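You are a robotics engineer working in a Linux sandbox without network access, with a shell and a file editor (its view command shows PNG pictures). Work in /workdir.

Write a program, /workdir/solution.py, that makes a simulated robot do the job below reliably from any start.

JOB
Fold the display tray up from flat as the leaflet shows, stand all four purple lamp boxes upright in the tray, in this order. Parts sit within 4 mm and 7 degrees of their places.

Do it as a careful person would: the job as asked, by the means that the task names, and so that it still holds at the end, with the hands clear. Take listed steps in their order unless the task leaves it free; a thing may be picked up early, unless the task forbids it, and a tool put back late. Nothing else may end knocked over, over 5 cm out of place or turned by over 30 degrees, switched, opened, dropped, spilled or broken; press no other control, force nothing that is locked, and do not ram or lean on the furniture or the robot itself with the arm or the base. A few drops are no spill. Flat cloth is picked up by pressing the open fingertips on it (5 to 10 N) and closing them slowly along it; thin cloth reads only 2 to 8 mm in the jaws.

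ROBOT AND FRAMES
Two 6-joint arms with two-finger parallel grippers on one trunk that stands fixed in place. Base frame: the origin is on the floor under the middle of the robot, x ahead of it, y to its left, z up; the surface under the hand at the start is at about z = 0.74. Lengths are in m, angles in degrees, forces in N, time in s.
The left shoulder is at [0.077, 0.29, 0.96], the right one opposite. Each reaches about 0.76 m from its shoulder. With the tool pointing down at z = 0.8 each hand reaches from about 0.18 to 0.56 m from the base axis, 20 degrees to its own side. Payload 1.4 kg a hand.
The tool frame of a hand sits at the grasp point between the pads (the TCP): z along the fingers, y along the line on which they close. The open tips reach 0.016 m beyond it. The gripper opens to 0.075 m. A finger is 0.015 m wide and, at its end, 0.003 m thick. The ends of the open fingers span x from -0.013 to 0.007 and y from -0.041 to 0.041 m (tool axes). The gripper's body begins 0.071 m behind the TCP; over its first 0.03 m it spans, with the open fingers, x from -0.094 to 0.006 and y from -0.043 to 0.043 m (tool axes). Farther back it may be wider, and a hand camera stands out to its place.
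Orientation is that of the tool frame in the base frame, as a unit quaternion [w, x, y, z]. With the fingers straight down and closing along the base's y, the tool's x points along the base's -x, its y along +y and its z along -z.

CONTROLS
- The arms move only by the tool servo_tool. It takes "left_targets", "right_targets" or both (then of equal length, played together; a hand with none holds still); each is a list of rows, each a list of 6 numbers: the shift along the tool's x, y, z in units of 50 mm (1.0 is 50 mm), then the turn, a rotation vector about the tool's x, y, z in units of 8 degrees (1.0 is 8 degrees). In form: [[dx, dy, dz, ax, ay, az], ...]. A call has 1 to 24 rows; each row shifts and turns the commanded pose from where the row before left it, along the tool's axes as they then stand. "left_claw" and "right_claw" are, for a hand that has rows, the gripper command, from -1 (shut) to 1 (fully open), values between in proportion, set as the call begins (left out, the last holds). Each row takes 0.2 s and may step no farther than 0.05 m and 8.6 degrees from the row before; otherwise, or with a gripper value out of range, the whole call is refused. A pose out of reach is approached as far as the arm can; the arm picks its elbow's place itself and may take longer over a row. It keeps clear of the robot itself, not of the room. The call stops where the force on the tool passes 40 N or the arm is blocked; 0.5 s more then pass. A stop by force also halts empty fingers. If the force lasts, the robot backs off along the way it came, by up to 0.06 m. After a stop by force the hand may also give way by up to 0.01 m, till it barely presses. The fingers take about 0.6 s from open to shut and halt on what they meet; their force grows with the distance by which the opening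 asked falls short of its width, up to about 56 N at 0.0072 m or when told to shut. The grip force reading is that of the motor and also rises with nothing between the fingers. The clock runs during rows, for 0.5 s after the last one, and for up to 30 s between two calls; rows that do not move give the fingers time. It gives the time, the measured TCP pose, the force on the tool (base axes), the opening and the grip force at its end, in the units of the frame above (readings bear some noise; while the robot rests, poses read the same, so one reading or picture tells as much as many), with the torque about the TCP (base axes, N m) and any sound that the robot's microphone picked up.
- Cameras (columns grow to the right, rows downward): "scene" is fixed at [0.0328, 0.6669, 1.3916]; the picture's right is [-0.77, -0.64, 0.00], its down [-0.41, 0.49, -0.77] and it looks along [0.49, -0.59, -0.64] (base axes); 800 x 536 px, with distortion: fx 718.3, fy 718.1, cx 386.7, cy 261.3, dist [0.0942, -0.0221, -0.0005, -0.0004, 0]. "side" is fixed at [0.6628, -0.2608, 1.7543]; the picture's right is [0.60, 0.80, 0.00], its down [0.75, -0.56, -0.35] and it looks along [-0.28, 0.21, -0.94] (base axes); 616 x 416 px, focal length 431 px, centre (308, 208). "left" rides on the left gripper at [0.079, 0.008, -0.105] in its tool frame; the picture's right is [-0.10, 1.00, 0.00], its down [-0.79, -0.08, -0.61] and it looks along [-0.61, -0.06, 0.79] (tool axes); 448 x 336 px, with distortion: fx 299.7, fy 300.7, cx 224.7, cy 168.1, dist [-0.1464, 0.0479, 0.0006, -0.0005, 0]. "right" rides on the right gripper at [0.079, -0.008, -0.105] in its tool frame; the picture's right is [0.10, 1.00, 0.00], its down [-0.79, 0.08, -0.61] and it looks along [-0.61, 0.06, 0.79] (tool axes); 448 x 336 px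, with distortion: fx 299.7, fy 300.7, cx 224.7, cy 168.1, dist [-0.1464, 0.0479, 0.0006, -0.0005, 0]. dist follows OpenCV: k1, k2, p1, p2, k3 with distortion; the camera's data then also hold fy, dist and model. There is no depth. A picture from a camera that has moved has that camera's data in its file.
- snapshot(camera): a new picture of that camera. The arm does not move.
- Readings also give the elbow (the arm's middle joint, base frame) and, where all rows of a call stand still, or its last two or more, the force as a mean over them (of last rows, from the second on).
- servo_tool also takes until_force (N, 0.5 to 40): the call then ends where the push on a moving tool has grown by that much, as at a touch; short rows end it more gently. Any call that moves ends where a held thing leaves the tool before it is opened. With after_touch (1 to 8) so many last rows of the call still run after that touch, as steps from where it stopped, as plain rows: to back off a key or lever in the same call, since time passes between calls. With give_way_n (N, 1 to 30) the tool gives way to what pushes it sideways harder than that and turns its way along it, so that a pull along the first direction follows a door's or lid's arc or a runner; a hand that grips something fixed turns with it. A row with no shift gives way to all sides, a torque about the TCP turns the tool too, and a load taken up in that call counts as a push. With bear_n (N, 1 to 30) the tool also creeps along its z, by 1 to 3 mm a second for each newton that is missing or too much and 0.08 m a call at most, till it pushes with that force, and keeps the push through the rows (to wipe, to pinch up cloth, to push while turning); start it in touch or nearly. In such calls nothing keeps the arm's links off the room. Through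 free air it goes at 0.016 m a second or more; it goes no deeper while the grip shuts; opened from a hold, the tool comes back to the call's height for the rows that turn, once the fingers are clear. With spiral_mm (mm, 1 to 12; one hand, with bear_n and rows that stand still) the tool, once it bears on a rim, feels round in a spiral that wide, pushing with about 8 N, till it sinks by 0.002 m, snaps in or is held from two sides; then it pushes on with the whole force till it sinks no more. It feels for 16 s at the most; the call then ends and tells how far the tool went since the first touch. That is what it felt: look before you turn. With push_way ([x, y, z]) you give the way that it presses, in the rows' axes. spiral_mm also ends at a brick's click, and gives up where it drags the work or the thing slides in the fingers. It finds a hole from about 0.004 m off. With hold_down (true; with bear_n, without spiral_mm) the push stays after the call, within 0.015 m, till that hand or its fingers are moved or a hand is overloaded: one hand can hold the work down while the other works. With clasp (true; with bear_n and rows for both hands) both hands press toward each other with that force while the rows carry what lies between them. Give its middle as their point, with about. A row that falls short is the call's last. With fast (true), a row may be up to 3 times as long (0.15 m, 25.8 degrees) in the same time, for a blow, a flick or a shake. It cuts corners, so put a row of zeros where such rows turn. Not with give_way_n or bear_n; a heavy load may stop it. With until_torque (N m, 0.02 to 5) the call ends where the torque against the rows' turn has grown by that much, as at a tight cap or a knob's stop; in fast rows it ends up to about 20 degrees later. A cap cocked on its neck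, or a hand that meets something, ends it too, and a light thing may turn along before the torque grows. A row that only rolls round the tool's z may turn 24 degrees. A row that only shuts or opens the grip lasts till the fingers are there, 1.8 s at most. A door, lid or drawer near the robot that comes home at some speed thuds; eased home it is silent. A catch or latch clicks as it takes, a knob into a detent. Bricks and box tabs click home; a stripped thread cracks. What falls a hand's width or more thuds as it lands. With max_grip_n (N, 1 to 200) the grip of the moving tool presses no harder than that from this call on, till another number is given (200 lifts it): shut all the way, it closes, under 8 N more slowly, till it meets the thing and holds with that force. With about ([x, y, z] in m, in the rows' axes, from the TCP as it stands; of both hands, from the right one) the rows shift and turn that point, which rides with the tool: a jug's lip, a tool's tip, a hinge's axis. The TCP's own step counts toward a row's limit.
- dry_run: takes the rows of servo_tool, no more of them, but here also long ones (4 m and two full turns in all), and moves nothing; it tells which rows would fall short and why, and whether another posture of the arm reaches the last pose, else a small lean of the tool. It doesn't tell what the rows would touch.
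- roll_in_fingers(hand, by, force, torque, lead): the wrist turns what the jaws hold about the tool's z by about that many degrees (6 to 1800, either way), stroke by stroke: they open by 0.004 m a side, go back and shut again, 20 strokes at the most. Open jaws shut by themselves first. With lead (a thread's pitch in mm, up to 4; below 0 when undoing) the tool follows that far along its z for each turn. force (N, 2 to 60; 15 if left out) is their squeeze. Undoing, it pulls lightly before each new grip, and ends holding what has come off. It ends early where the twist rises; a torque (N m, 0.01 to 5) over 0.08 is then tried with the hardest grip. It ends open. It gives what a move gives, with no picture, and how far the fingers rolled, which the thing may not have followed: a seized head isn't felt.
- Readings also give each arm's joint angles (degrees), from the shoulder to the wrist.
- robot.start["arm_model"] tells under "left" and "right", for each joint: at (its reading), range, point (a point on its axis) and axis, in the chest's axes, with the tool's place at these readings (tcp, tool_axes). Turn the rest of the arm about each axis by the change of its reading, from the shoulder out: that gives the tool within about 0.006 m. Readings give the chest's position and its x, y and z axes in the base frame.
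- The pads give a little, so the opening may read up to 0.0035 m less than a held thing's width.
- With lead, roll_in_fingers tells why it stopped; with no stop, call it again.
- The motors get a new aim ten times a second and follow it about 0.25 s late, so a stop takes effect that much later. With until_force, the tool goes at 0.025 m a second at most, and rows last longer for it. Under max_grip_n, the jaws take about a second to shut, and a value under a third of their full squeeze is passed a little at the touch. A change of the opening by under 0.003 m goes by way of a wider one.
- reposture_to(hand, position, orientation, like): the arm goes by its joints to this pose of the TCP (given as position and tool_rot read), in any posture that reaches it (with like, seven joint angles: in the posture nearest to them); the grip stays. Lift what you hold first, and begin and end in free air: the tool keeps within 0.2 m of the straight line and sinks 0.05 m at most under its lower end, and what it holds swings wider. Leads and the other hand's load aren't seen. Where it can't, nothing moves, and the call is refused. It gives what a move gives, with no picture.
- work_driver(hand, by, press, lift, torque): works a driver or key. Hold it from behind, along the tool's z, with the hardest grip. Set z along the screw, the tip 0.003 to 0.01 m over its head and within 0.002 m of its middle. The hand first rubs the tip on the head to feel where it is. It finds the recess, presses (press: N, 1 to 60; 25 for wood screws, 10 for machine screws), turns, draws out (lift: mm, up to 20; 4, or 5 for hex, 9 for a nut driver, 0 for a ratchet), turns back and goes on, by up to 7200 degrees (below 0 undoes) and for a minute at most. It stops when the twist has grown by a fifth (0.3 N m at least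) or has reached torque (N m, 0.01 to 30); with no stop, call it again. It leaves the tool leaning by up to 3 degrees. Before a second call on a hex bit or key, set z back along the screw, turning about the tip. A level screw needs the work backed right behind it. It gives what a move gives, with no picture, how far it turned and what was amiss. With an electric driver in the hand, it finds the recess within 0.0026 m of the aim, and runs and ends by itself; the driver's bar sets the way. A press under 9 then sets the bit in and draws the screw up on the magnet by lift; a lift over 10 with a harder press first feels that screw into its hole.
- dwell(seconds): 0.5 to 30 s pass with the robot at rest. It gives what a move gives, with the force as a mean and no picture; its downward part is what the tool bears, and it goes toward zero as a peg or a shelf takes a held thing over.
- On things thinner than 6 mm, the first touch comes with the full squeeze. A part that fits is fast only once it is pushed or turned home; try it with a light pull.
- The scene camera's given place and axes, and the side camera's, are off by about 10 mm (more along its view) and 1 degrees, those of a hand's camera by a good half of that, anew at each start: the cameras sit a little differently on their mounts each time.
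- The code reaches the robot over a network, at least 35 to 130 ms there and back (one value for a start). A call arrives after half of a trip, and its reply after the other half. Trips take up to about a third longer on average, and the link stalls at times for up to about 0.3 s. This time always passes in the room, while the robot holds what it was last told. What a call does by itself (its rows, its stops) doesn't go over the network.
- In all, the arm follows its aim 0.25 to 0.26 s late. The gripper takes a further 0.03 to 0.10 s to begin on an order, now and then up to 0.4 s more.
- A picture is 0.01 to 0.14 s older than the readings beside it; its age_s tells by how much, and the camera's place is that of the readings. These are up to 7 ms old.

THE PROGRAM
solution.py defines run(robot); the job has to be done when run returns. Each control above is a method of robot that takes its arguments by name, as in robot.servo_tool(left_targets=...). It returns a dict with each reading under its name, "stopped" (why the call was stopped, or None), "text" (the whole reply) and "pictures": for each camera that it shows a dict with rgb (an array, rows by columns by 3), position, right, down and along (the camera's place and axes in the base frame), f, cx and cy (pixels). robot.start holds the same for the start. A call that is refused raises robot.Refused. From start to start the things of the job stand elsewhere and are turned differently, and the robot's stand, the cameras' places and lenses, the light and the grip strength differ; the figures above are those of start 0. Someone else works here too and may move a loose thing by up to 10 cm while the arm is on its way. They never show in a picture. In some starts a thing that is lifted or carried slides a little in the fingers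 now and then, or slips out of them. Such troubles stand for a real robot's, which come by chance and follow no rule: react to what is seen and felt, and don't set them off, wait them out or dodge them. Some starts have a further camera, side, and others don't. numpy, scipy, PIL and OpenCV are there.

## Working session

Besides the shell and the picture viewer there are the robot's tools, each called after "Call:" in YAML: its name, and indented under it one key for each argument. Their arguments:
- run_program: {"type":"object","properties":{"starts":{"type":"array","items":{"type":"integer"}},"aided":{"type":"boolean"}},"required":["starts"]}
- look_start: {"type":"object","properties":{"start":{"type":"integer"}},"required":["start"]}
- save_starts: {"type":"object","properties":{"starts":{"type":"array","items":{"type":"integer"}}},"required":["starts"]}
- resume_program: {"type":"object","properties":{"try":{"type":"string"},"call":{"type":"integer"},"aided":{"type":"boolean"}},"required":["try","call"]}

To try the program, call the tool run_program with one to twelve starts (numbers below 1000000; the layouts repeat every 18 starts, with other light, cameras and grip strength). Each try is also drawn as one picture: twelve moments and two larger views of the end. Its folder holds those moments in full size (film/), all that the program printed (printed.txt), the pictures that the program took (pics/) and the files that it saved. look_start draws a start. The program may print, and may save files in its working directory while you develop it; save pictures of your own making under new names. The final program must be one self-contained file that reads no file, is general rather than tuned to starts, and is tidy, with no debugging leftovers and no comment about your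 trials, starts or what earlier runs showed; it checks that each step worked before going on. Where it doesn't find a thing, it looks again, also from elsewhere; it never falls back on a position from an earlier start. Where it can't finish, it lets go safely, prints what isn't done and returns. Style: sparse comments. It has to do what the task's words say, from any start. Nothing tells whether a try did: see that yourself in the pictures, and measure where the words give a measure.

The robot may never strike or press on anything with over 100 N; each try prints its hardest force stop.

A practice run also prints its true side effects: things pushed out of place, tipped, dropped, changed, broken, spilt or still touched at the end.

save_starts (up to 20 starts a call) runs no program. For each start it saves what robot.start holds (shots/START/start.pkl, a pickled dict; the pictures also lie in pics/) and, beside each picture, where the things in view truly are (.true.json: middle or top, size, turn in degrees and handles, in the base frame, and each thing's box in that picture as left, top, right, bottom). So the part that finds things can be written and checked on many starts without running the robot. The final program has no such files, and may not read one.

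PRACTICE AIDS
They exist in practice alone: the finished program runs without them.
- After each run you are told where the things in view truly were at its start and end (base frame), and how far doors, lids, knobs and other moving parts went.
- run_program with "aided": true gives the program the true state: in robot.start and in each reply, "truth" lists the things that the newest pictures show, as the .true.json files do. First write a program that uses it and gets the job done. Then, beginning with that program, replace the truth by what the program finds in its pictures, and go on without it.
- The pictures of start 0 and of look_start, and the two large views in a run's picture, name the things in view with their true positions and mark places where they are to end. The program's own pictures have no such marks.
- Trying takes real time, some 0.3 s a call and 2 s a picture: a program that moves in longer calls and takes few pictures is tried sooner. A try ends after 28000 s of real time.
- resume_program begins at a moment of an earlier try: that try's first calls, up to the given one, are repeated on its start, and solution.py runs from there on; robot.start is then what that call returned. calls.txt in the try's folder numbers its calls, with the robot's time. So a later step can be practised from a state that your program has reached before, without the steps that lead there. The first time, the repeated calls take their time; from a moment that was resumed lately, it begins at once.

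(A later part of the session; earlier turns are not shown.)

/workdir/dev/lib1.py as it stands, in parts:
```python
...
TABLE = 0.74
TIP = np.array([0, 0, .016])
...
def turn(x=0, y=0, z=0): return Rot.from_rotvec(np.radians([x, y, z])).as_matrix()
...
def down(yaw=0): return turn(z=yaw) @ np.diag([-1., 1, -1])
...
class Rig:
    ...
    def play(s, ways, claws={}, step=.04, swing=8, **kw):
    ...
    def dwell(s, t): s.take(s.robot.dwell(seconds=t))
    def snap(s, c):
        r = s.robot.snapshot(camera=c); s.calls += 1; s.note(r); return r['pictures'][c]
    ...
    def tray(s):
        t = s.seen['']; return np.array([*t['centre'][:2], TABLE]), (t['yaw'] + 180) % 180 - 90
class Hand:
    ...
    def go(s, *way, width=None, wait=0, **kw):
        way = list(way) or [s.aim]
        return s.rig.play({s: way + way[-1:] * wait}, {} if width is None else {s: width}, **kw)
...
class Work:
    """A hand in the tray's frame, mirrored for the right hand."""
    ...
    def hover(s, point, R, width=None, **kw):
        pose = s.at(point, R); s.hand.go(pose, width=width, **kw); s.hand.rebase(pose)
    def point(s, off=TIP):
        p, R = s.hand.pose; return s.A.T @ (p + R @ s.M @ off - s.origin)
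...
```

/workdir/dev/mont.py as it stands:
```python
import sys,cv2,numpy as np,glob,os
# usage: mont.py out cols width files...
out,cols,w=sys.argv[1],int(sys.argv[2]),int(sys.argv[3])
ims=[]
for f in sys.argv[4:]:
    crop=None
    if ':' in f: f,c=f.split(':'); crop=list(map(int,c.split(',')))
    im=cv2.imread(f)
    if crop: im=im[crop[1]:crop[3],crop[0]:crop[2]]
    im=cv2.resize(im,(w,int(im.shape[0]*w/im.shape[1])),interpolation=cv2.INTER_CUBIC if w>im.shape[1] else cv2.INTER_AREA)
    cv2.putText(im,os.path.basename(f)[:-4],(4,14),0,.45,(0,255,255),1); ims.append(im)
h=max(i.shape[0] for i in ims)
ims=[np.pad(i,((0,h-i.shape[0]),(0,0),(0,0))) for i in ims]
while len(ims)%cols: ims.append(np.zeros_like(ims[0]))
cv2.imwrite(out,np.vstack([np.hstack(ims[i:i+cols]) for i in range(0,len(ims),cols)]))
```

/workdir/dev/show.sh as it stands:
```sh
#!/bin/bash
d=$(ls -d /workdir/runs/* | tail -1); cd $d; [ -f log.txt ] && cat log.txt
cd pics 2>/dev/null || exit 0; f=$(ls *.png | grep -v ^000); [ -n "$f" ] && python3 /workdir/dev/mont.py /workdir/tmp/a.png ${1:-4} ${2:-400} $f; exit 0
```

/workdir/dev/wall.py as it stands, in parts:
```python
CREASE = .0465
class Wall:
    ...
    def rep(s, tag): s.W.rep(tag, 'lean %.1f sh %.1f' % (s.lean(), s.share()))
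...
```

```bash
/workdir/dev/show.sh
```

```text
4/164 close l [49.9 89.2 25.1] F [ 0  0 -2] w 2.1/58 lean -0.4 sh 12.5 bw=92 fw=74 T[0.381, -0.01, -1, 0]
5/167 lean l [27.7 88.6 10. ] F [-5  1 -4] w 2.1/58 lean 47.5 sh 6.3 bw=139 fw=65 lbe=-4 rbe=-4 T[0.373, -0.008, -2, 0]
6/188 held l [26.9 88.7  9.8] F [-4  0 -5] w 2.1/58 lean 47.5 sh 9.7 bw=140 fw=65 lbe=-7 rbe=-7 T[0.373, -0.008, -2, 0]
9/192 off l [49.4 90.  76.5] F [0 0 2] w 39.9/0 lean -1.0 sh -1.0 bw=83 fw=65 T[0.371, -0.009, -2, 0]
13/196 close l [48.8 89.3 21.9] F [ 0  0 -1] w 2.1/58 lean -0.7 sh 10.0 bw=91 fw=65 T[0.374, -0.009, -2, 0]
14/199 lean l [30.2 88.9  8. ] F [-6  1 -3] w 2.1/58 lean 47.4 sh 7.1 bw=139 fw=65 lbe=-4 rbe=-4 T[0.369, -0.007, -3, 0]
16/260 held l [28.1 89.2  7.8] F [-3  1 -6] w 2.1/59 lean 47.5 sh 4.2 bw=140 fw=65 lbe=-7 rbe=-7 T[0.367, -0.007, -2, 0]
19/266 off l [50.4 89.4 76.5] F [0 0 2] w 39.9/0 lean -0.6 sh -0.9 bw=83 fw=65 T[0.367, -0.008, -2, 0]
23/270 close l [48.4 89.1 22.6] F [0 0 0] w 2.1/58 lean -0.6 sh 13.7 bw=92 fw=65 T[0.37, -0.008, -2, 0]
24/272 lean l [28.2 87.1 15.3] F [ 0  0 -9] w 2.1/58 lean 54.4 sh 34.0 bw=140 fw=63 lbe=-6 rbe=-6 T[0.365, -0.007, -3, 6]
28/395 held l [28.1 85.7 15.1] F [  1   0 -10] w 2.1/58 lean 54.7 sh 29.2 bw=140 fw=62 lbe=-8 low=2 rbe=-8 T[0.366, -0.009, -2, 6]
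31/400 off l [50.8 89.1 76.3] F [0 0 1] w 39.9/0 lean -1.0 sh -0.4 bw=84 fw=62 T[0.361, -0.008, -2, 0]
32/430 later l [50.9 89.6 77.4] F [0 0 1] w 39.9/0 lean -1.0 sh -0.1 bw=84 fw=62 T[0.361, -0.008, -2, 0]/workdir/dev/show.sh: line 3: cd: pics: No such file or directory
```

```bash
cd /workdir/dev; sed -i 's/^cd pics; f=/cd pics 2>\/dev\/null || exit 0; f=/' show.sh; cat > ends.py <<'E'
HOLD_R = turn(x=-20) @ down(-90)
class Holder:
    def __init__(s, rig, hand):
        s.rig, s.hand, s.W = rig, hand, Work(hand, *rig.tray()); W = s.W
        s.p = np.array([-CREASE - .001, .035, .018])
        W.hover(s.p + [-.008, .02, .08], HOLD_R, .06, max_grip_n=200)
        hand.go(W.at(s.p + [-.008, 0, 0], HOLD_R)); hand.go(W.at(s.p, HOLD_R), width=0, wait=2)
        s.p[2] = W.point()[2]; s.press(); W.rep('hold')
    def pressed(s, f=20): return [s.W.at(s.p, HOLD_R, [0, 0, -f * x]) for x in (0, .35, .7, 1)]
    def press(s, f=20): s.hand.go(*s.pressed(f))
    def tilt(s, a):
        c = np.array([s.p[0], .1257, 0]); off = TIP + HOLD_R.T @ (c - s.p)
        s.hand.go(*s.pressed()[::-1], s.W.at(c, turn(x=-a) @ HOLD_R, [0, 0, 2], off), step=.01); s.W.rep('tilt')
    def release(s):
        s.hand.go(*s.pressed()[::-1]); s.hand.go(width=.045, wait=1); s.hand.go(s.W.at(s.p + [0, .03, .1], HOLD_R))
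def ear(rig, hand, k):
    W = Work(hand, *rig.tray()); R = turn(y=-35 * (k > 0)) @ down()
    def at(a, f, z=.03, gap=0):
        c, s = np.cos(np.radians(a)), np.sin(np.radians(a)); n = np.array([-k * c, -s, 0])
        reach = abs(c) * (.016 if c > 0 else .01) + s * .006 + .002 + gap
        return W.at(np.array([k * .049, .1225, z]) + .028 * np.array([-k * s, c, 0]) - reach * n, R, f * n)
    hand.go(at(0, 0, .085, .022), width=0); hand.go(at(0, 0, .03, .022)); W.rep('ear')
    for seg in ((0, 20, 40, 60, 80), (100, 118, 135)):
        hand.go(*[at(a, 1 + a / 50) for a in seg], step=.015); W.rep('push')
    rig.dwell(15); W.rep('held')
    hand.go(*[at(a, 0) for a in (110, 85, 60)], at(60, 0, .085), step=.02); W.rep('off')
def end_wall(rig, hand, holder):
    W = Work(hand, *rig.tray()); X = -.005
    def under(phi, lam, f):
        p, e = np.radians([phi, 110 - lam])
        return W.at([X, .1257 + .114 * np.cos(p) - .028 * np.cos(e) + .002, .0015 + .114 * np.sin(p) - .028 * np.sin(e)], turn(x=-lam) @ down(), f * np.array([0, -np.sin(p + .6), np.cos(p + .6)]))
    R = turn(x=-45) @ down()
    hand.go(W.at([X, .26, .09], turn(x=-25) @ down()), W.at([X, .26, .014], R)); W.rep('ready')
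    holder.tilt(8)
    hand.go(W.at([X, .222, .014], R), step=.02); W.rep('under')
    rig.play({hand: [under(24, 45, 1), under(28, 45, 1), under(32, 44, 1.5), under(36, 42, 1.5)], holder.hand: holder.pressed()}, step=.015); W.rep('lift')
    hand.go(*[under(phi, lam, 2) for phi, lam in ((48, 34), (60, 24), (72, 12))], step=.015); W.rep('raise')
    w = .05; pad = TIP - [0, w / 2, 0]
    def on(Y, z, fy, fz, pad=pad): return W.at([X, Y, z], down(), [0, fy, fz], pad)
    hand.go(on(.14, .088, -2, 0), width=w, step=.015); W.rep('up')
    for p in ((.115, .088, -3, 0), (.097, .078, -3, -2), (.086, .062, -2, -3), (.085, .045, 0, -4)):
        hand.go(on(*p), step=.01); W.rep('roll')
    rig.snap(holder.hand.name); rig.snap(hand.name)
    hand.go(W.at([X, .113, .028], down(), [0, 0, -4]), width=.034, step=.01); W.rep('tuck')
    hand.go(W.at([X, .120, .015], down(), [0, 0, -4]), width=.022, step=.01); W.rep('tuck'); rig.snap(holder.hand.name)
    hand.go(W.at([X, .122, .008], down(), [0, 0, -4]), width=.012, wait=2, step=.01); W.rep('pinch'); rig.snap(holder.hand.name)
    hand.go(W.at([X, .122, .008], down(), [0, 0, -8]), width=0, wait=4, max_grip_n=10); W.rep('pinch'); rig.snap(holder.hand.name)
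    hand.go(W.at([X, .122, .004], down(), [0, 0, -20]), step=.005); W.rep('down'); rig.snap(holder.hand.name)
    hand.go(W.at([X, .122, .01], down()), width=.04, wait=2, max_grip_n=200); W.rep('open')
    hand.go(W.at([X, .122, .1], down())); W.rep('off'); rig.snap(hand.name)
E
cat > e7.py <<'E'
def run(robot):
    rig = Rig(robot)
    rig.left.go((np.array([.35, .25, .9]), down()))
    h = Holder(rig, rig.right)
    ear(rig, rig.left, 1); ear(rig, rig.left, -1)
    end_wall(rig, rig.left, h)
    h.release(); h.W.rep('end')
E
cat lib1.py wall.py ends.py e7.py > ../solution.py; tail -3 /workdir/runs/029_start17/calls.txt; sed -n 84,95p /workdir/runs/029_start17/calls.txt
```

```text
114 398.8 s servo_tool
115 399.9 s servo_tool
116 430.5 s dwell
84 158.3 s servo_tool
85 161.4 s servo_tool
86 162.2 s reposture_to
87 163.2 s servo_tool
88 164.5 s servo_tool
89 166.9 s servo_tool
90 187.5 s dwell
91 189.8 s servo_tool
92 191.4 s servo_tool
93 192.5 s servo_tool
94 193.3 s servo_tool
95 194.2 s reposture_to
```

Call:
resume_program:
  try: "029_start17"
  call: 93
  aided: true

```text
start 17: the program ran to its end; ended at 282 s after 45 calls; force stops 0; side effects: none; picture: runs/030_start17/film.png
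truly, at the start (base frame, m): display tray middle [0.376, -0.001, 0.741], turned -93.0 degrees; purple lamp box middle [0.528, 0.413, 0.788], turned 162.0 degrees; purple lamp box middle [0.399, 0.424, 0.788], turned 149.0 degrees; purple lamp box middle [0.563, -0.213, 0.788], turned -125.0 degrees; purple lamp box middle [0.601, -0.044, 0.788], turned 166.0 degrees; display tray left inner wall middle [0.388, 0.21, 0.741], turned to -0.0 degrees (shut 90.0, open 0.0); display tray left wall top middle [0.386, 0.181, 0.741], turned to -0.0 degrees (shut 90.0, open 0.0); display tray left front ear middle [0.313, 0.145, 0.741], turned to 0.0 degrees (shut 90.0, open 0.0); display tray left outer wall middle [0.385, 0.152, 0.741], turned to 0.0 degrees (shut 90.0, open 0.0); display tray left back ear middle [0.455, 0.138, 0.741], turned to 0.0 degrees (shut 90.0, open 0.0); display tray front wall middle [0.303, 0.003, 0.741], turned to -0.0 degrees (shut 90.0, open 0.0); display tray right inner wall middle [0.365, -0.212, 0.741], turned to -0.0 degrees (shut 90.0, open 0.0); display tray back wall middle [0.449, -0.005, 0.741], turned to -0.0 degrees (shut 90.0, open 0.0); display tray right wall top middle [0.366, -0.183, 0.741], turned to -0.0 degrees (shut 90.0, open 0.0); display tray right outer wall middle [0.368, -0.153, 0.741], turned to 0.0 degrees (shut 90.0, open 0.0); display tray right front ear middle [0.297, -0.139, 0.741], turned to 0.0 degrees (shut 90.0, open 0.0)
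truly, at the end (base frame, m): display tray middle [0.374, -0.011, 0.741], turned -91.0 degrees; purple lamp box middle [0.528, 0.413, 0.788], turned 162.0 degrees; purple lamp box middle [0.399, 0.424, 0.788], turned 149.0 degrees; purple lamp box middle [0.563, -0.213, 0.788], turned -125.0 degrees; purple lamp box middle [0.601, -0.044, 0.788], turned 166.0 degrees; display tray left inner wall middle [0.378, 0.126, 0.801], turned to 63.1 degrees (shut 90.0, open 0.0); display tray left wall top middle [0.379, 0.149, 0.786], turned to 38.4 degrees (shut 90.0, open 0.0); display tray left front ear middle [0.343, 0.114, 0.771], turned to 85.4 degrees (shut 90.0, open 0.0); display tray left outer wall middle [0.378, 0.132, 0.762], turned to 50.6 degrees (shut 90.0, open 0.0); display tray left back ear middle [0.415, 0.117, 0.771], turned to 71.2 degrees (shut 90.0, open 0.0); display tray front wall middle [0.321, -0.01, 0.767], turned to 74.1 degrees (shut 90.0, open 0.0); display tray right front ear middle [0.317, -0.152, 0.766], turned to 0.1 degrees (shut 90.0, open 0.0); display tray back wall middle [0.43, -0.012, 0.767], turned to 71.1 degrees (shut 90.0, open 0.0); display tray right outer wall middle [0.37, -0.163, 0.742], turned to 0.9 degrees (shut 90.0, open 0.0); display tray right back ear middle [0.426, -0.155, 0.765], turned to -1.1 degrees (shut 90.0, open 0.0); display tray right wall top middle [0.37, -0.193, 0.742], turned to 1.3 degrees (shut 90.0, open 0.0)
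truly, parts that move: display tray left inner wall turns from 90 (shut) to 0 (open) degrees: -0 at the start, -0 to 111 on the way, 63.1 at the end; display tray left wall top turns from 90 (shut) to 0 (open) degrees: -0 at the start, -0 to 71.6 on the way, 38.4 at the end; display tray left front ear turns from 90 (shut) to 0 (open) degrees: 0 at the start, -1 to 143.2 on the way, 85.4 at the end; display tray left outer wall turns from 90 (shut) to 0 (open) degrees: 0 at the start, 0 to 90.5 on the way, 50.6 at the end; display tray left back ear turns from 90 (shut) to 0 (open) degrees: 0 at the start, -6.7 to 135.3 on the way, 71.2 at the end; display tray front wall turns from 90 (shut) to 0 (open) degrees: -0 at the start, -0 to 87.1 on the way, 74.1 at the end; display tray right inner wall turns from 90 (shut) to 0 (open) degrees: -0 at the start, -0 to 1.3 on the way, 1.3 at the end; display tray back wall turns from 90 (shut) to 0 (open) degrees: -0 at the start, -0 to 139.6 on the way, 71.1 at the end
```

```bash
/workdir/dev/show.sh
```

```text
6/203 hold r [-48.4  37.   18.2] F [  0   0 -18] w 2.1/58 bw=83 fw=87 T[0.372, -0.006, -1, 0]
8/206 ear l [ 92.7 149.8  36.8] F [ 2  0 -3] w 0.0/44 bw=83 fw=87 T[0.372, -0.006, -1, 0]
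9/208 push l [ 30.  133.6  35.3] F [ 0 -2 -2] w 0.0/44 bw=93 fw=87 lbe=74 T[0.372, -0.006, -1, 0]
10/210 push l [ 40.3 100.9  47. ] F [ 2 -2 -2] w 0.0/44 bw=74 fw=87 lbe=135 T[0.372, -0.006, -1, 0]
11/225 held l [41.4 95.2 48.7] F [ 1 -1 -2] w 0.0/44 bw=74 fw=87 lbe=66 T[0.372, -0.006, -1, 0]
12/228 off l [ 32.5 149.9  84.6] F [-1  0  1] w 0.0/44 bw=74 fw=87 lbe=50 T[0.372, -0.006, -1, 0]
14/230 ear l [-85.3 150.7  34.7] F [-1 -1 -4] w 0.0/44 bw=74 fw=87 lbe=50 T[0.372, -0.006, -1, 0]
15/232 push l [-21.4 129.7  35.2] F [ 1 -1 -2] w 0.0/44 bw=74 fw=87 lbe=50 lfe=84 T[0.372, -0.006, -1, 0]
16/234 push l [-29.7 108.8  35.2] F [-1 -2 -2] w 0.0/44 bw=74 fw=87 lbe=50 lfe=142 T[0.372, -0.006, -1, 0]
17/249 held l [-29.8 108.3  35.2] F [-1 -2 -2] w 0.0/44 bw=74 fw=87 lbe=50 lfe=143 T[0.372, -0.006, -1, 0]
18/251 off l [-32.4 149.8  84.3] F [0 0 0] w 0.0/44 bw=74 fw=87 lbe=50 lfe=85 T[0.372, -0.006, -1, 0]
19/253 ready l [ -4.  259.2  19.1] F [0 0 0] w 0.0/44 bw=74 fw=87 lbe=50 lfe=85 T[0.372, -0.006, -1, 0]
20/256 tilt r [-45.5  37.6  35.4] F [0 0 0] w 2.1/58 bw=74 fw=86 lbe=50 lfe=85 row=3 rwt=3 T[0.374, -0.009, -1, 7]
21/257 under l [ -2.6 223.9  15.7] F [ 0 -1 -1] w 0.0/44 bw=74 fw=86 lbe=50 lfe=85 row=3 rwt=3 T[0.374, -0.009, -1, 7]
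22/260 lift l [ -3.7 207.5  46.4] F [ 0 -1 -1] w 0.0/44 bw=74 fw=87 lbe=50 lfe=85 liw=8 low=23 T[0.375, -0.012, -1, 0]
23/261 raise l [ -3.6 163.   84.5] F [ 0 -1 -1] w 0.0/44 bw=72 fw=87 lbe=76 lfe=85 liw=10 low=58 T[0.375, -0.012, -1, 0]
24/262 up l [ -3.9 158.6  93. ] F [ 0 -1 -2] w 50.4/0 bw=72 fw=87 lbe=85 lfe=88 liw=7 low=80 T[0.375, -0.012, -1, 0]
25/264 roll l [ -3.9 133.5  92.2] F [ 0 -2 -1] w 50.4/0 bw=72 fw=87 lbe=90 lfe=90 liw=11 low=90 T[0.375, -0.012, -1, 0]
26/265 roll l [ -4.1 117.3  81.9] F [ 0 -2 -3] w 50.4/0 bw=72 fw=87 lbe=90 lfe=90 liw=13 low=90 T[0.375, -0.012, -1, 0]
27/266 roll l [ -4.1 109.1  64.9] F [ 0 -1 -4] w 50.4/0 bw=72 fw=87 lbe=90 lfe=90 liw=13 low=90 T[0.375, -0.012, -1, 0]
28/267 roll l [ -3.1 111.3  47.8] F [ 0  0 -6] w 50.4/0 bw=72 fw=87 lbe=90 lfe=90 liw=38 low=90 T[0.375, -0.012, -1, 0]
31/269 tuck l [ -0.8 108.5  30.9] F [ 0  0 -6] w 34.4/0 bw=71 fw=87 lbe=90 lfe=90 liw=66 low=90 lwt=72 T[0.375, -0.012, -1, 0]
32/270 tuck l [  0.1 114.7  16.2] F [ 0  0 -4] w 21.6/0 bw=71 fw=87 lbe=89 lfe=89 liw=94 low=90 lwt=70 T[0.375, -0.012, -1, 0]
34/271 pinch l [  0.  118.9  10. ] F [ 0  0 -5] w 11.8/1 bw=71 fw=87 lbe=89 lfe=89 liw=107 low=90 lwt=70 T[0.375, -0.011, -1, 0]
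36/273 pinch l [  0.1 119.8   7.8] F [ 0  0 -8] w 8.4/36 bw=71 fw=87 lbe=89 lfe=89 liw=111 low=90 lwt=69 T[0.375, -0.011, -1, 0]
38/275 down l [  0.  120.4   7. ] F [  0   0 -21] w 8.4/35 bw=71 fw=87 lbe=89 lfe=89 liw=111 low=90 lwt=69 T[0.375, -0.011, -1, 0]
40/277 open l [ -3.  121.5   7.7] F [0 0 1] w 39.7/0 bw=71 fw=87 lbe=89 lfe=89 liw=104 low=89 lwt=62 T[0.375, -0.011, -1, 0]
41/278 off l [ -4.4 121.4  98.7] F [0 0 1] w 39.5/0 bw=71 fw=87 lbe=71 lfe=85 liw=63 low=51 lwt=38 T[0.375, -0.011, -1, 0]
45/282 end r [-48.3  65.2 116.3] F [0 0 2] w 44.9/0 bw=71 fw=74 lbe=71 lfe=85 liw=63 low=51 lwt=38 T[0.374, -0.011, -1, 0]
```

View /workdir/tmp/a.png

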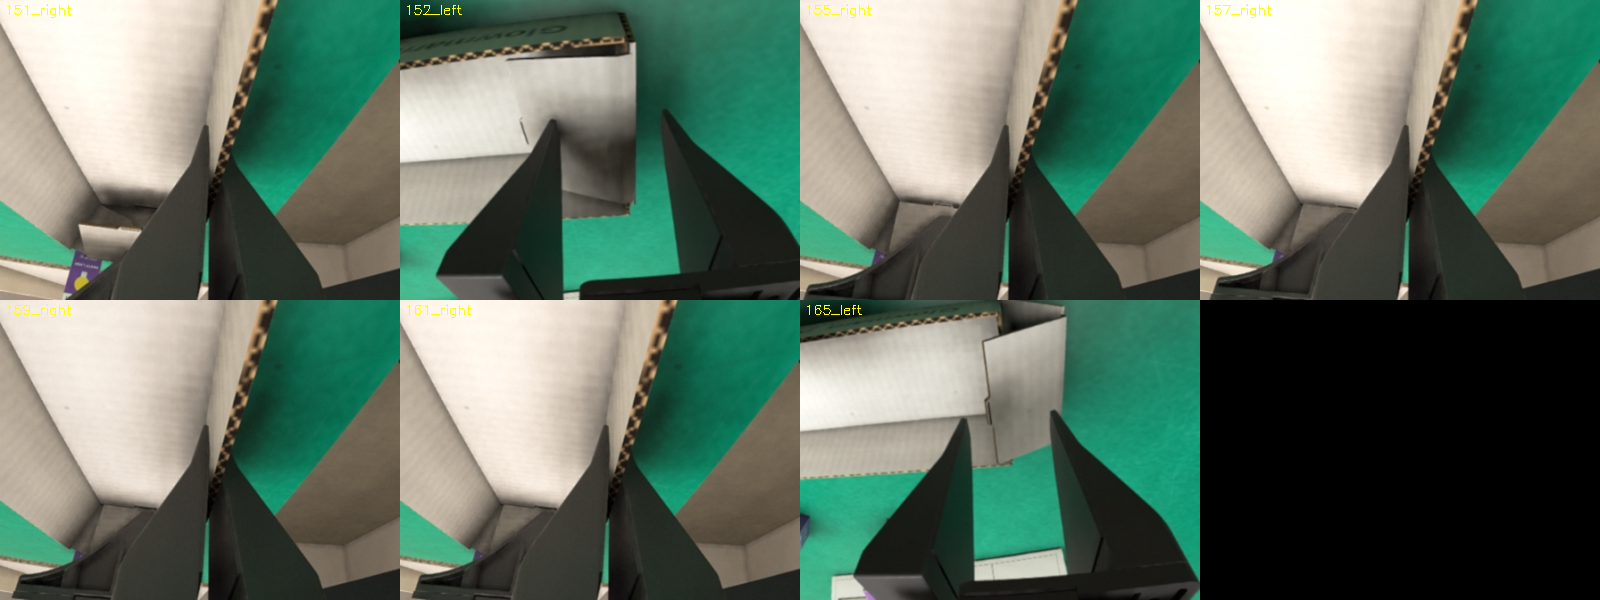

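```bash
cd /workdir/dev; python3 - <<'E'
s=open('ends.py').read()
s=s.replace("def at(a, f, z=.03, gap=0):","def at(a, f, z=.02 if k > 0 else .026, gap=0):")
s=s.replace("hand.go(at(0, 0, .03, .022))","hand.go(at(0, 0, gap=.022))")
s=s.replace("+ .028 * np.array([-k * s, c, 0]) - reach","+ .026 * np.array([-k * s, c, 0]) - reach")
s=s.replace("for a in (110, 85, 60)], at(60, 0, .085)","for a in (110, 85, 60)], at(60, 0, .085, .01)")
s+='''
def nudge(rig, hand):
    W = Work(hand, *rig.tray()); R = down()
    hand.go(W.at([.085, .1, .085], R), W.at([.085, .1, .03], R))
    hand.go(W.at([.05, .1, .03], R, [-4, 0, 0]), step=.01, wait=2); W.rep('nudge')
    hand.go(W.at([.075, .1, .03], R), step=.01); hand.go(W.at([.08, .1, .085], R)); W.rep('off')
'''
open('ends.py','w').write(s)
E
cat > e7.py <<'E'
def run(robot):
    rig = Rig(robot)
    rig.left.go((np.array([.35, .25, .9]), down()))
    h = Holder(rig, rig.right)
    ear(rig, rig.left, -1); ear(rig, rig.left, 1); nudge(rig, rig.left)
    end_wall(rig, rig.left, h)
    h.release(); h.W.rep('end')
E
cat lib1.py wall.py ends.py e7.py > ../solution.py
```

```text
(no output)
```

Call:
resume_program:
  try: "029_start17"
  call: 93
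  aided: true

```text
start 17: the program ran to its end; ended at 289 s after 49 calls; force stops 0; side effects: none; picture: runs/031_start17/film.png
truly, at the start (base frame, m): display tray middle [0.376, -0.001, 0.741], turned -93.0 degrees; purple lamp box middle [0.528, 0.413, 0.788], turned 162.0 degrees; purple lamp box middle [0.399, 0.424, 0.788], turned 149.0 degrees; purple lamp box middle [0.563, -0.213, 0.788], turned -125.0 degrees; purple lamp box middle [0.601, -0.044, 0.788], turned 166.0 degrees; display tray left inner wall middle [0.388, 0.21, 0.741], turned to -0.0 degrees (shut 90.0, open 0.0); display tray left wall top middle [0.386, 0.181, 0.741], turned to -0.0 degrees (shut 90.0, open 0.0); display tray left front ear middle [0.313, 0.145, 0.741], turned to 0.0 degrees (shut 90.0, open 0.0); display tray left outer wall middle [0.385, 0.152, 0.741], turned to 0.0 degrees (shut 90.0, open 0.0); display tray left back ear middle [0.455, 0.138, 0.741], turned to 0.0 degrees (shut 90.0, open 0.0); display tray front wall middle [0.303, 0.003, 0.741], turned to -0.0 degrees (shut 90.0, open 0.0); display tray right inner wall middle [0.365, -0.212, 0.741], turned to -0.0 degrees (shut 90.0, open 0.0); display tray back wall middle [0.449, -0.005, 0.741], turned to -0.0 degrees (shut 90.0, open 0.0); display tray right wall top middle [0.366, -0.183, 0.741], turned to -0.0 degrees (shut 90.0, open 0.0); display tray right outer wall middle [0.368, -0.153, 0.741], turned to 0.0 degrees (shut 90.0, open 0.0); display tray right front ear middle [0.297, -0.139, 0.741], turned to 0.0 degrees (shut 90.0, open 0.0)
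truly, at the end (base frame, m): display tray middle [0.374, -0.006, 0.741], turned -91.0 degrees; purple lamp box middle [0.528, 0.413, 0.788], turned 162.0 degrees; purple lamp box middle [0.399, 0.424, 0.788], turned 149.0 degrees; purple lamp box middle [0.563, -0.213, 0.788], turned -125.0 degrees; purple lamp box middle [0.601, -0.044, 0.788], turned 166.0 degrees; display tray left front ear middle [0.341, 0.117, 0.771], turned to 90.1 degrees (shut 90.0, open 0.0); display tray left back ear middle [0.425, 0.136, 0.766], turned to 0.7 degrees (shut 90.0, open 0.0); display tray left outer wall middle [0.376, 0.147, 0.742], turned to 0.6 degrees (shut 90.0, open 0.0); display tray left wall top middle [0.376, 0.176, 0.744], turned to 32.1 degrees (shut 90.0, open 0.0); display tray front wall middle [0.32, -0.005, 0.767], turned to 74.1 degrees (shut 90.0, open 0.0); display tray left inner wall middle [0.376, 0.201, 0.759], turned to -0.4 degrees (shut 90.0, open 0.0); display tray right front ear middle [0.319, -0.148, 0.766], turned to 0.1 degrees (shut 90.0, open 0.0); display tray back wall middle [0.424, -0.006, 0.768], turned to 83.2 degrees (shut 90.0, open 0.0); display tray right outer wall middle [0.373, -0.158, 0.742], turned to 1.0 degrees (shut 90.0, open 0.0); display tray right back ear middle [0.423, -0.149, 0.766], turned to -1.1 degrees (shut 90.0, open 0.0); display tray right wall top middle [0.372, -0.188, 0.743], turned to 1.3 degrees (shut 90.0, open 0.0)
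truly, parts that move: display tray left inner wall turns from 90 (shut) to 0 (open) degrees: -0 at the start, -0.4 to 12.1 on the way, -0.4 at the end; display tray left wall top turns from 90 (shut) to 0 (open) degrees: -0 at the start, -0 to 43.6 on the way, 32.1 at the end; display tray left front ear turns from 90 (shut) to 0 (open) degrees: 0 at the start, -0.9 to 150.8 on the way, 90.1 at the end; display tray left outer wall turns from 90 (shut) to 0 (open) degrees: 0 at the start, -0.1 to 3.2 on the way, 0.6 at the end; display tray left back ear turns from 90 (shut) to 0 (open) degrees: 0 at the start, -1.2 to 14.6 on the way, 0.7 at the end; display tray front wall turns from 90 (shut) to 0 (open) degrees: -0 at the start, -0 to 92.5 on the way, 74.1 at the end; display tray right inner wall turns from 90 (shut) to 0 (open) degrees: -0 at the start, -0 to 0.1 on the way, 0.1 at the end; display tray back wall turns from 90 (shut) to 0 (open) degrees: -0 at the start, -0 to 106.7 on the way, 83.2 at the end
```

```bash
/workdir/dev/show.sh
```

```text
6/203 hold r [-49.   38.   17.3] F [  0   0 -18] w 2.1/58 bw=83 fw=87 T[0.372, -0.007, -1, 0]
8/206 ear l [-84.7 146.8  30.9] F [ 0  0 -4] w 0.0/44 bw=83 fw=87 T[0.372, -0.007, -1, 0]
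9/208 push l [-24.5 129.9  31.5] F [ 1 -1 -2] w 0.0/44 bw=83 fw=87 lfe=85 T[0.372, -0.007, -1, 0]
10/209 push l [-32.7 111.   31.9] F [-1 -2 -3] w 0.0/44 bw=83 fw=87 lfe=150 T[0.372, -0.007, -1, 0]
11/224 held l [-32.9 110.6  31.7] F [-1 -2 -3] w 0.0/44 bw=83 fw=87 lfe=151 T[0.372, -0.007, -1, 0]
12/226 off l [-39.2 156.8  84.8] F [0 0 1] w 0.0/44 bw=83 fw=87 lfe=90 T[0.372, -0.007, -1, 0]
14/229 ear l [ 92.4 147.6  26.9] F [ 2  0 -3] w 0.0/45 bw=83 fw=87 lfe=90 T[0.372, -0.007, -1, 0]
15/231 push l [ 50.6 150.4  33.3] F [-5 -5  1] w 0.0/44 bw=101 fw=92 lbe=15 lfe=90 T[0.372, -0.007, -1, 5]
16/233 push l [ 52.2 124.   41.8] F [ 0 -6 -3] w 0.0/44 bw=102 fw=87 lfe=90 T[0.372, -0.008, -1, 0]
17/248 held l [ 52.3 123.3  42.2] F [ 0 -6 -4] w 0.0/45 bw=102 fw=87 lfe=90 T[0.372, -0.009, -1, 0]
18/251 off l [ 39.1 157.2  85.4] F [ 0  0 -1] w 0.0/45 bw=83 fw=87 lfe=90 T[0.372, -0.009, -1, 0]
20/255 nudge l [ 43.1 102.9  33.2] F [-3  0 -2] w 0.0/44 bw=107 fw=87 lfe=90 T[0.372, -0.009, -1, 0]
22/258 off l [79.  98.4 83. ] F [0 0 1] w 0.0/44 bw=83 fw=87 lfe=90 T[0.372, -0.009, -1, 0]
23/260 ready l [ -5.8 258.5  18.1] F [0 0 0] w 0.0/44 bw=83 fw=87 lfe=90 T[0.372, -0.009, -1, 0]
24/263 tilt r [-46.8  39.4  35.4] F [ 0 -1  0] w 2.1/58 bw=83 fw=86 lfe=90 row=3 rwt=3 T[0.373, -0.01, -1, 7]
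25/264 under l [ -4.1 223.1  14.6] F [0 0 0] w 0.0/44 bw=83 fw=86 lfe=90 row=3 rwt=3 T[0.373, -0.01, -1, 7]
26/267 lift l [ -5.5 208.2  42.9] F [ 0 -1  1] w 0.0/44 bw=83 fw=87 lfe=90 liw=12 low=3 lwt=44 T[0.375, -0.005, -1, 1]
27/268 raise l [ -4.1 159.2  83.6] F [0 0 0] w 0.0/44 bw=83 fw=86 lfe=90 lwt=32 T[0.375, -0.005, -1, 0]
28/270 up l [ -2.1 154.8  92.3] F [0 0 0] w 50.4/0 bw=83 fw=86 lfe=90 lwt=32 T[0.375, -0.005, -1, 0]
29/271 roll l [  0.8 125.2  93.4] F [ 0 -1 -2] w 50.4/0 bw=83 fw=86 lfe=90 lwt=32 T[0.375, -0.005, -1, 0]
30/272 roll l [ -1.  108.9  79.5] F [ 0  0 -1] w 50.4/0 bw=83 fw=86 lfe=90 lwt=32 T[0.375, -0.005, -1, 0]
31/273 roll l [ -0.1 102.1  63.3] F [ 0  0 -2] w 50.4/0 bw=83 fw=86 lfe=90 lwt=32 T[0.375, -0.005, -1, 0]
32/274 roll l [ -4.2 113.5  41.8] F [ 0  0 -2] w 50.4/0 bw=83 fw=86 lfe=90 lwt=32 T[0.375, -0.005, -1, 0]
35/276 tuck l [ -3.7 114.4  25.6] F [ 0  0 -3] w 33.6/0 bw=83 fw=86 lfe=90 lwt=32 T[0.375, -0.005, -1, 0]
36/277 tuck l [ -3.3 120.7  12.8] F [ 0  0 -3] w 21.4/0 bw=83 fw=86 lfe=90 lwt=32 T[0.375, -0.005, -1, 0]
38/278 pinch l [ -4.5 123.7   5.2] F [ 0  0 -3] w 11.5/0 bw=83 fw=86 lfe=91 lwt=32 T[0.375, -0.005, -1, 0]
40/280 pinch l [ -4.4 125.9   3.4] F [ 0  0 -5] w 2.3/25 bw=83 fw=86 lfe=93 lwt=32 T[0.375, -0.005, -1, 0]
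42/282 down l [ -4.5 127.1   2.2] F [  0  -1 -19] w 2.3/25 bw=83 fw=86 lfe=92 lwt=32 T[0.375, -0.005, -1, 0]
44/284 open l [ -5.9 129.2   8.6] F [ 0 -1  1] w 40.3/0 bw=83 fw=86 lfe=90 lwt=32 T[0.375, -0.005, -1, 0]
45/285 off l [ -4.1 124.9  99.8] F [ 0 -1  1] w 40.3/0 bw=83 fw=86 lfe=90 lwt=32 T[0.375, -0.005, -1, 0]
49/289 end r [-49.3  66.7 118.3] F [0 0 2] w 44.5/0 bw=83 fw=74 lfe=90 lwt=32 T[0.374, -0.006, -1, 0]
```

```bash
cd /workdir/dev; python3 - <<'E'
s=open('ends.py').read()
i=s.index('def end_wall'); j=s.index('def nudge')
new='''HOLD_R = turn(x=-20) @ down(-90)
class Holder:
    def __init__(s, rig, hand, k):
        s.rig, s.hand, s.k, s.W = rig, hand, k, Work(hand, *rig.tray()); W = s.W
        s.p = np.array([k * CREASE, .035, .018])
        W.hover(s.p + [k * .008, .02, .08], HOLD_R, .06, max_grip_n=200)
        hand.go(W.at(s.p + [k * .008, 0, 0], HOLD_R)); hand.go(W.at(s.p, HOLD_R), width=0, wait=2)
        s.p[2] = W.point()[2]; s.press(); W.rep('hold')
    def pressed(s, f=20): return [s.W.at(s.p, HOLD_R, [0, 0, -f * x]) for x in (0, .35, .7, 1)]
    def press(s, f=20): s.hand.go(*s.pressed(f))
    def tilt(s, a):
        c = np.array([s.p[0], .1257, 0]); off = TIP + HOLD_R.T @ (c - s.p)
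        s.hand.go(*s.pressed()[::-1], s.W.at(c, turn(x=-a) @ HOLD_R, [0, 0, 2], off), step=.01); s.W.rep('tilt')
    def release(s):
        c = np.array([s.p[0], s.p[1], .0015]); off = TIP + HOLD_R.T @ (c - s.p)
        s.hand.go(*s.pressed()[:0:-1], s.W.at(c, turn(y=-s.k * 14) @ HOLD_R, [0, 0, -5], off), s.W.at(s.p, HOLD_R, [0, 0, -2])); s.hand.go(width=.045, wait=1)
        s.hand.go(s.W.at(s.p + [0, .03, .1], HOLD_R)); s.W.rep('released')
def ear(rig, hand, k):
    W = Work(hand, *rig.tray()); R = turn(x=-35) @ down(-90); pin = TIP - [.011, 0, 0]
    def at(a, f, z=.027, gap=0):
        c, s = np.cos(np.radians(a)), np.sin(np.radians(a)); n = np.array([-k * c, -s, 0])
        reach = abs(c) * .009 + s * .003 + .002 + gap
        return W.at(np.array([k * .047, .1225, z]) + .027 * np.array([-k * s, c, 0]) - reach * n, R, f * n, pin)
    hand.go(at(0, 0, .085, .018), width=0); hand.go(at(0, 0, gap=.018)); W.rep('ear')
    for seg in ((0, 20, 40), (60, 80), (100, 120, 138)):
        hand.go(*[at(a, 1.5 + a / 60) for a in seg], step=.015); W.rep('push')
    rig.dwell(15); W.rep('held')
    hand.go(*[at(a, 0) for a in (110, 85, 65)], at(65, 0, .085, .01), step=.02); W.rep('off')
'''
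open('ends.py','w').write(new+s[i:j])
E
cat > e7.py <<'E'
def run(robot):
    rig = Rig(robot)
    rig.left.go((np.array([.35, .25, .9]), down(-90)))
    h = Holder(rig, rig.right, 1); ear(rig, rig.left, 1); h.release()
    h = Holder(rig, rig.right, -1); ear(rig, rig.left, -1)
    rig.left.go((np.array([.37, .25, .88]), down()))
    end_wall(rig, rig.left, h)
    h.release(); h.W.rep('end')
E
cat lib1.py wall.py ends.py e7.py > ../solution.py
```

```text
(no output)
```

Call:
resume_program:
  try: "029_start17"
  call: 93
  aided: true

```text
start 17: the program ran to its end; ended at 296 s after 56 calls; force stops 0; side effects: none; picture: runs/032_start17/film.png
truly, at the start (base frame, m): display tray middle [0.376, -0.001, 0.741], turned -93.0 degrees; purple lamp box middle [0.528, 0.413, 0.788], turned 162.0 degrees; purple lamp box middle [0.399, 0.424, 0.788], turned 149.0 degrees; purple lamp box middle [0.563, -0.213, 0.788], turned -125.0 degrees; purple lamp box middle [0.601, -0.044, 0.788], turned 166.0 degrees; display tray left inner wall middle [0.388, 0.21, 0.741], turned to -0.0 degrees (shut 90.0, open 0.0); display tray left wall top middle [0.386, 0.181, 0.741], turned to -0.0 degrees (shut 90.0, open 0.0); display tray left front ear middle [0.313, 0.145, 0.741], turned to 0.0 degrees (shut 90.0, open 0.0); display tray left outer wall middle [0.385, 0.152, 0.741], turned to 0.0 degrees (shut 90.0, open 0.0); display tray left back ear middle [0.455, 0.138, 0.741], turned to 0.0 degrees (shut 90.0, open 0.0); display tray front wall middle [0.303, 0.003, 0.741], turned to -0.0 degrees (shut 90.0, open 0.0); display tray right inner wall middle [0.365, -0.212, 0.741], turned to -0.0 degrees (shut 90.0, open 0.0); display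 tray back wall middle [0.449, -0.005, 0.741], turned to -0.0 degrees (shut 90.0, open 0.0); display tray right wall top middle [0.366, -0.183, 0.741], turned to -0.0 degrees (shut 90.0, open 0.0); display tray right outer wall middle [0.368, -0.153, 0.741], turned to 0.0 degrees (shut 90.0, open 0.0); display tray right front ear middle [0.297, -0.139, 0.741], turned to 0.0 degrees (shut 90.0, open 0.0)
truly, at the end (base frame, m): display tray middle [0.376, -0.012, 0.741], turned -90.0 degrees; purple lamp box middle [0.528, 0.413, 0.788], turned 162.0 degrees; purple lamp box middle [0.399, 0.424, 0.788], turned 149.0 degrees; purple lamp box middle [0.563, -0.213, 0.788], turned -125.0 degrees; purple lamp box middle [0.601, -0.044, 0.788], turned 166.0 degrees; display tray left inner wall middle [0.377, 0.122, 0.798], turned to 59.2 degrees (shut 90.0, open 0.0); display tray left wall top middle [0.377, 0.147, 0.786], turned to 50.6 degrees (shut 90.0, open 0.0); display tray left front ear middle [0.342, 0.113, 0.771], turned to 82.3 degrees (shut 90.0, open 0.0); display tray left back ear middle [0.406, 0.112, 0.769], turned to 86.3 degrees (shut 90.0, open 0.0); display tray left outer wall middle [0.377, 0.131, 0.762], turned to 50.0 degrees (shut 90.0, open 0.0); display tray front wall middle [0.322, -0.012, 0.767], turned to 74.1 degrees (shut 90.0, open 0.0); display tray right front ear middle [0.322, -0.154, 0.766], turned to 0.1 degrees (shut 90.0, open 0.0); display tray back wall middle [0.426, -0.012, 0.768], turned to 83.2 degrees (shut 90.0, open 0.0); display tray right outer wall middle [0.375, -0.165, 0.742], turned to 0.9 degrees (shut 90.0, open 0.0); display tray right back ear middle [0.425, -0.155, 0.766], turned to -1.1 degrees (shut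 90.0, open 0.0); display tray right wall top middle [0.375, -0.194, 0.743], turned to 1.3 degrees (shut 90.0, open 0.0)
truly, parts that move: display tray left inner wall turns from 90 (shut) to 0 (open) degrees: -0 at the start, -0 to 107.4 on the way, 59.2 at the end; display tray left wall top turns from 90 (shut) to 0 (open) degrees: -0 at the start, -0 to 93.4 on the way, 50.6 at the end; display tray left front ear turns from 90 (shut) to 0 (open) degrees: 0 at the start, -0.9 to 138.3 on the way, 82.3 at the end; display tray left outer wall turns from 90 (shut) to 0 (open) degrees: 0 at the start, 0 to 90.5 on the way, 50 at the end; display tray left back ear turns from 90 (shut) to 0 (open) degrees: 0 at the start, -1.2 to 147.5 on the way, 86.3 at the end; display tray front wall turns from 90 (shut) to 0 (open) degrees: -0 at the start, -0 to 87.4 on the way, 74.1 at the end; display tray right inner wall turns from 90 (shut) to 0 (open) degrees: -0 at the start, -0 to 0.1 on the way, 0.1 at the end; display tray back wall turns from 90 (shut) to 0 (open) degrees: -0 at the start, -0 to 92.3 on the way, 83.2 at the end
```

```bash
/workdir/dev/show.sh
```

```text
6/202 hold r [44.5 39.3 13.4] F [  0   0 -19] w 2.1/58 bw=92 fw=65 T[0.373, -0.01, -1, 0]
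8/205 ear l [ 80.3 157.8  27.1] F [ 0 -1 -2] w 0.0/44 bw=92 fw=65 T[0.373, -0.01, -1, 0]
9/206 push l [ 36.2 157.8  20.8] F [-1 -2 -1] w 0.0/44 bw=92 fw=65 lbe=24 T[0.373, -0.01, -1, 0]
10/207 push l [ 17.4 137.   21.4] F [ 0 -2  0] w 0.0/44 bw=92 fw=65 lbe=74 T[0.373, -0.01, -1, 0]
11/208 push l [ 28.1 112.4  27.3] F [ 2 -1 -1] w 0.0/44 bw=92 fw=65 lbe=138 T[0.373, -0.01, -1, 0]
12/224 held l [ 31.7 111.2  28.7] F [ 2 -2 -2] w 0.0/45 bw=92 fw=65 lbe=148 T[0.373, -0.01, -1, 0]
13/226 off l [ 30.1 160.4  78.6] F [0 0 0] w 0.0/44 bw=92 fw=65 lbe=88 T[0.373, -0.01, -1, 0]
16/231 released r [ 45.   64.9 113. ] F [0 0 1] w 45.1/0 bw=83 fw=65 lbe=88 T[0.372, -0.01, -1, 0]
21/237 hold r [-47.2  37.8  17.4] F [  0   0 -18] w 2.1/58 bw=83 fw=87 lbe=88 T[0.374, -0.008, 0, 0]
23/240 ear l [-72.1 156.5  25.7] F [ 1 -2 -4] w 0.0/44 bw=83 fw=87 lbe=88 T[0.374, -0.008, 0, 0]
24/241 push l [-34.6 151.8  26.8] F [ 1  0 -1] w 0.0/45 bw=83 fw=87 lbe=88 lfe=37 T[0.374, -0.008, 0, 0]
25/242 push l [-20.6 135.6  27.7] F [ 1 -2 -3] w 0.0/45 bw=83 fw=87 lbe=88 lfe=76 T[0.374, -0.008, 0, 0]
26/244 push l [-29.6 112.   26.7] F [-1 -2 -3] w 0.0/45 bw=83 fw=87 lbe=88 lfe=136 T[0.374, -0.008, 0, 0]
27/259 held l [-30.  111.6  26.6] F [-1 -2 -3] w 0.0/45 bw=83 fw=87 lbe=88 lfe=138 T[0.374, -0.008, 0, 0]
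28/261 off l [-29.7 159.5  78.5] F [0 0 0] w 0.0/44 bw=83 fw=87 lbe=88 lfe=82 T[0.374, -0.008, 0, 0]
30/267 ready l [ -4.3 258.3  18.5] F [0 0 0] w 0.0/44 bw=83 fw=87 lbe=88 lfe=82 T[0.375, -0.008, 0, 0]
31/270 tilt r [-44.5  38.   35.6] F [ 0 -1 -1] w 2.1/58 bw=83 fw=86 lbe=88 lfe=82 row=3 rwt=2 T[0.376, -0.009, 0, 7]
32/271 under l [ -2.7 222.9  14.7] F [ 0 -1 -1] w 0.0/44 bw=83 fw=86 lbe=88 lfe=82 row=3 rwt=2 T[0.376, -0.009, 0, 7]
33/273 lift l [ -2.7 206.3  45.3] F [ 0 -1  0] w 0.0/45 bw=83 fw=87 lbe=88 lfe=82 liw=8 low=24 lwt=10 T[0.376, -0.012, 0, 0]
34/275 raise l [ -3.5 162.9  84.5] F [ 0 -1 -1] w 0.0/44 bw=83 fw=87 lbe=88 lfe=85 liw=9 low=60 lwt=10 T[0.376, -0.012, 0, 0]
35/276 up l [ -3.6 157.8  92.8] F [ 0 -1 -2] w 50.4/0 bw=83 fw=87 lbe=88 lfe=88 liw=6 low=82 lwt=7 T[0.376, -0.012, 0, 0]
36/277 roll l [ -3.7 134.4  91.8] F [ 0 -2 -1] w 50.4/0 bw=83 fw=87 lbe=90 lfe=90 liw=11 low=90 lwt=14 T[0.376, -0.012, 0, 0]
37/278 roll l [ -4.1 118.6  80.7] F [ 0 -2 -3] w 50.4/0 bw=83 fw=87 lbe=90 lfe=90 liw=13 low=90 lwt=40 T[0.376, -0.012, 0, 0]
38/280 roll l [ -3.9 109.8  63.9] F [ 0 -2 -4] w 50.4/0 bw=83 fw=87 lbe=90 lfe=90 liw=12 low=90 lwt=68 T[0.376, -0.012, 0, 0]
39/281 roll l [ -3.1 111.3  47.6] F [ 0  0 -5] w 50.4/0 bw=83 fw=87 lbe=90 lfe=90 liw=13 low=90 lwt=92 T[0.376, -0.012, 0, 0]
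42/282 tuck l [ -3.  108.4  33.1] F [ 0  0 -7] w 34.4/0 bw=83 fw=87 lbe=90 lfe=90 liw=39 low=90 lwt=93 T[0.376, -0.012, 0, 0]
43/283 tuck l [ -1.9 115.4  21. ] F [ 0  0 -8] w 21.6/2 bw=84 fw=87 lbe=89 lfe=89 liw=66 low=90 lwt=93 T[0.376, -0.012, 0, 0]
45/284 pinch l [ -1.8 117.5  21. ] F [  0   0 -11] w 13.9/13 bw=83 fw=87 lbe=90 lfe=90 liw=99 low=90 lwt=72 T[0.376, -0.012, 0, 0]
47/286 pinch l [ -2.  118.1  20.6] F [  0   0 -15] w 13.7/11 bw=83 fw=87 lbe=90 lfe=90 liw=99 low=90 lwt=72 T[0.376, -0.012, 0, 0]
49/288 down l [ -0.9 119.8   1.9] F [  0   0 -19] w 12.4/19 bw=83 fw=87 lbe=89 lfe=89 liw=107 low=90 lwt=70 T[0.376, -0.012, 0, 0]
51/290 open l [ -5.5 124.7  10. ] F [ 0  0 -1] w 40.1/1 bw=83 fw=87 lbe=89 lfe=89 liw=99 low=89 lwt=69 T[0.376, -0.012, 0, 0]
52/291 off l [ -5.4 120.8 100.2] F [ 0  0 -1] w 40.1/0 bw=83 fw=87 lbe=86 lfe=83 liw=59 low=52 lwt=51 T[0.376, -0.012, 0, 0]
56/296 released r [-48.7  66.3 116.5] F [0 0 2] w 44.7/0 bw=83 fw=74 lbe=86 lfe=82 liw=59 low=50 lwt=51 T[0.376, -0.012, 0, 0]
56/296 end r [-48.7  66.3 116.5] F [0 0 2] w 44.7/0 bw=83 fw=74 lbe=86 lfe=82 liw=59 low=50 lwt=51 T[0.376, -0.012, 0, 0]
```

```bash
cd /workdir/dev; cat > e9.py <<'E'
def run(robot):
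    rig = Rig(robot); hand = rig.left; X = -.005
    W = Work(hand, [.374, -.008, TABLE], 0); hand.aim = W.at([X, .120, .015], down(), [0, 0, -4])
    for w in (.012, .010, .008, .006, 0):
        hand.go(W.at([X, .119, .02], down(), [0, 0, -6]), width=w, wait=2); W.rep('pinch')
    hand.go(W.at([X, .119, .015], down(), [0, 0, -20]), step=.005); W.rep('down'); rig.snap('right')
    for w in (.007, .009):
        hand.go(width=w, wait=2); W.rep('ease')
    rig.snap('right')
    hand.go(W.at([X, .119, .015], down()), width=.04, wait=2); W.rep('open')
    hand.go(W.at([X, .122, .1], down())); W.rep('off'); rig.snap(hand.name)
E
cat lib1.py wall.py ends.py e9.py > ../solution.py; sed -n 134,138p ../runs/032_start17/calls.txt
```

```text
134 281.0 s snapshot
135 282.0 s servo_tool
136 283.1 s servo_tool
137 283.2 s snapshot
138 284.4 s servo_tool
```

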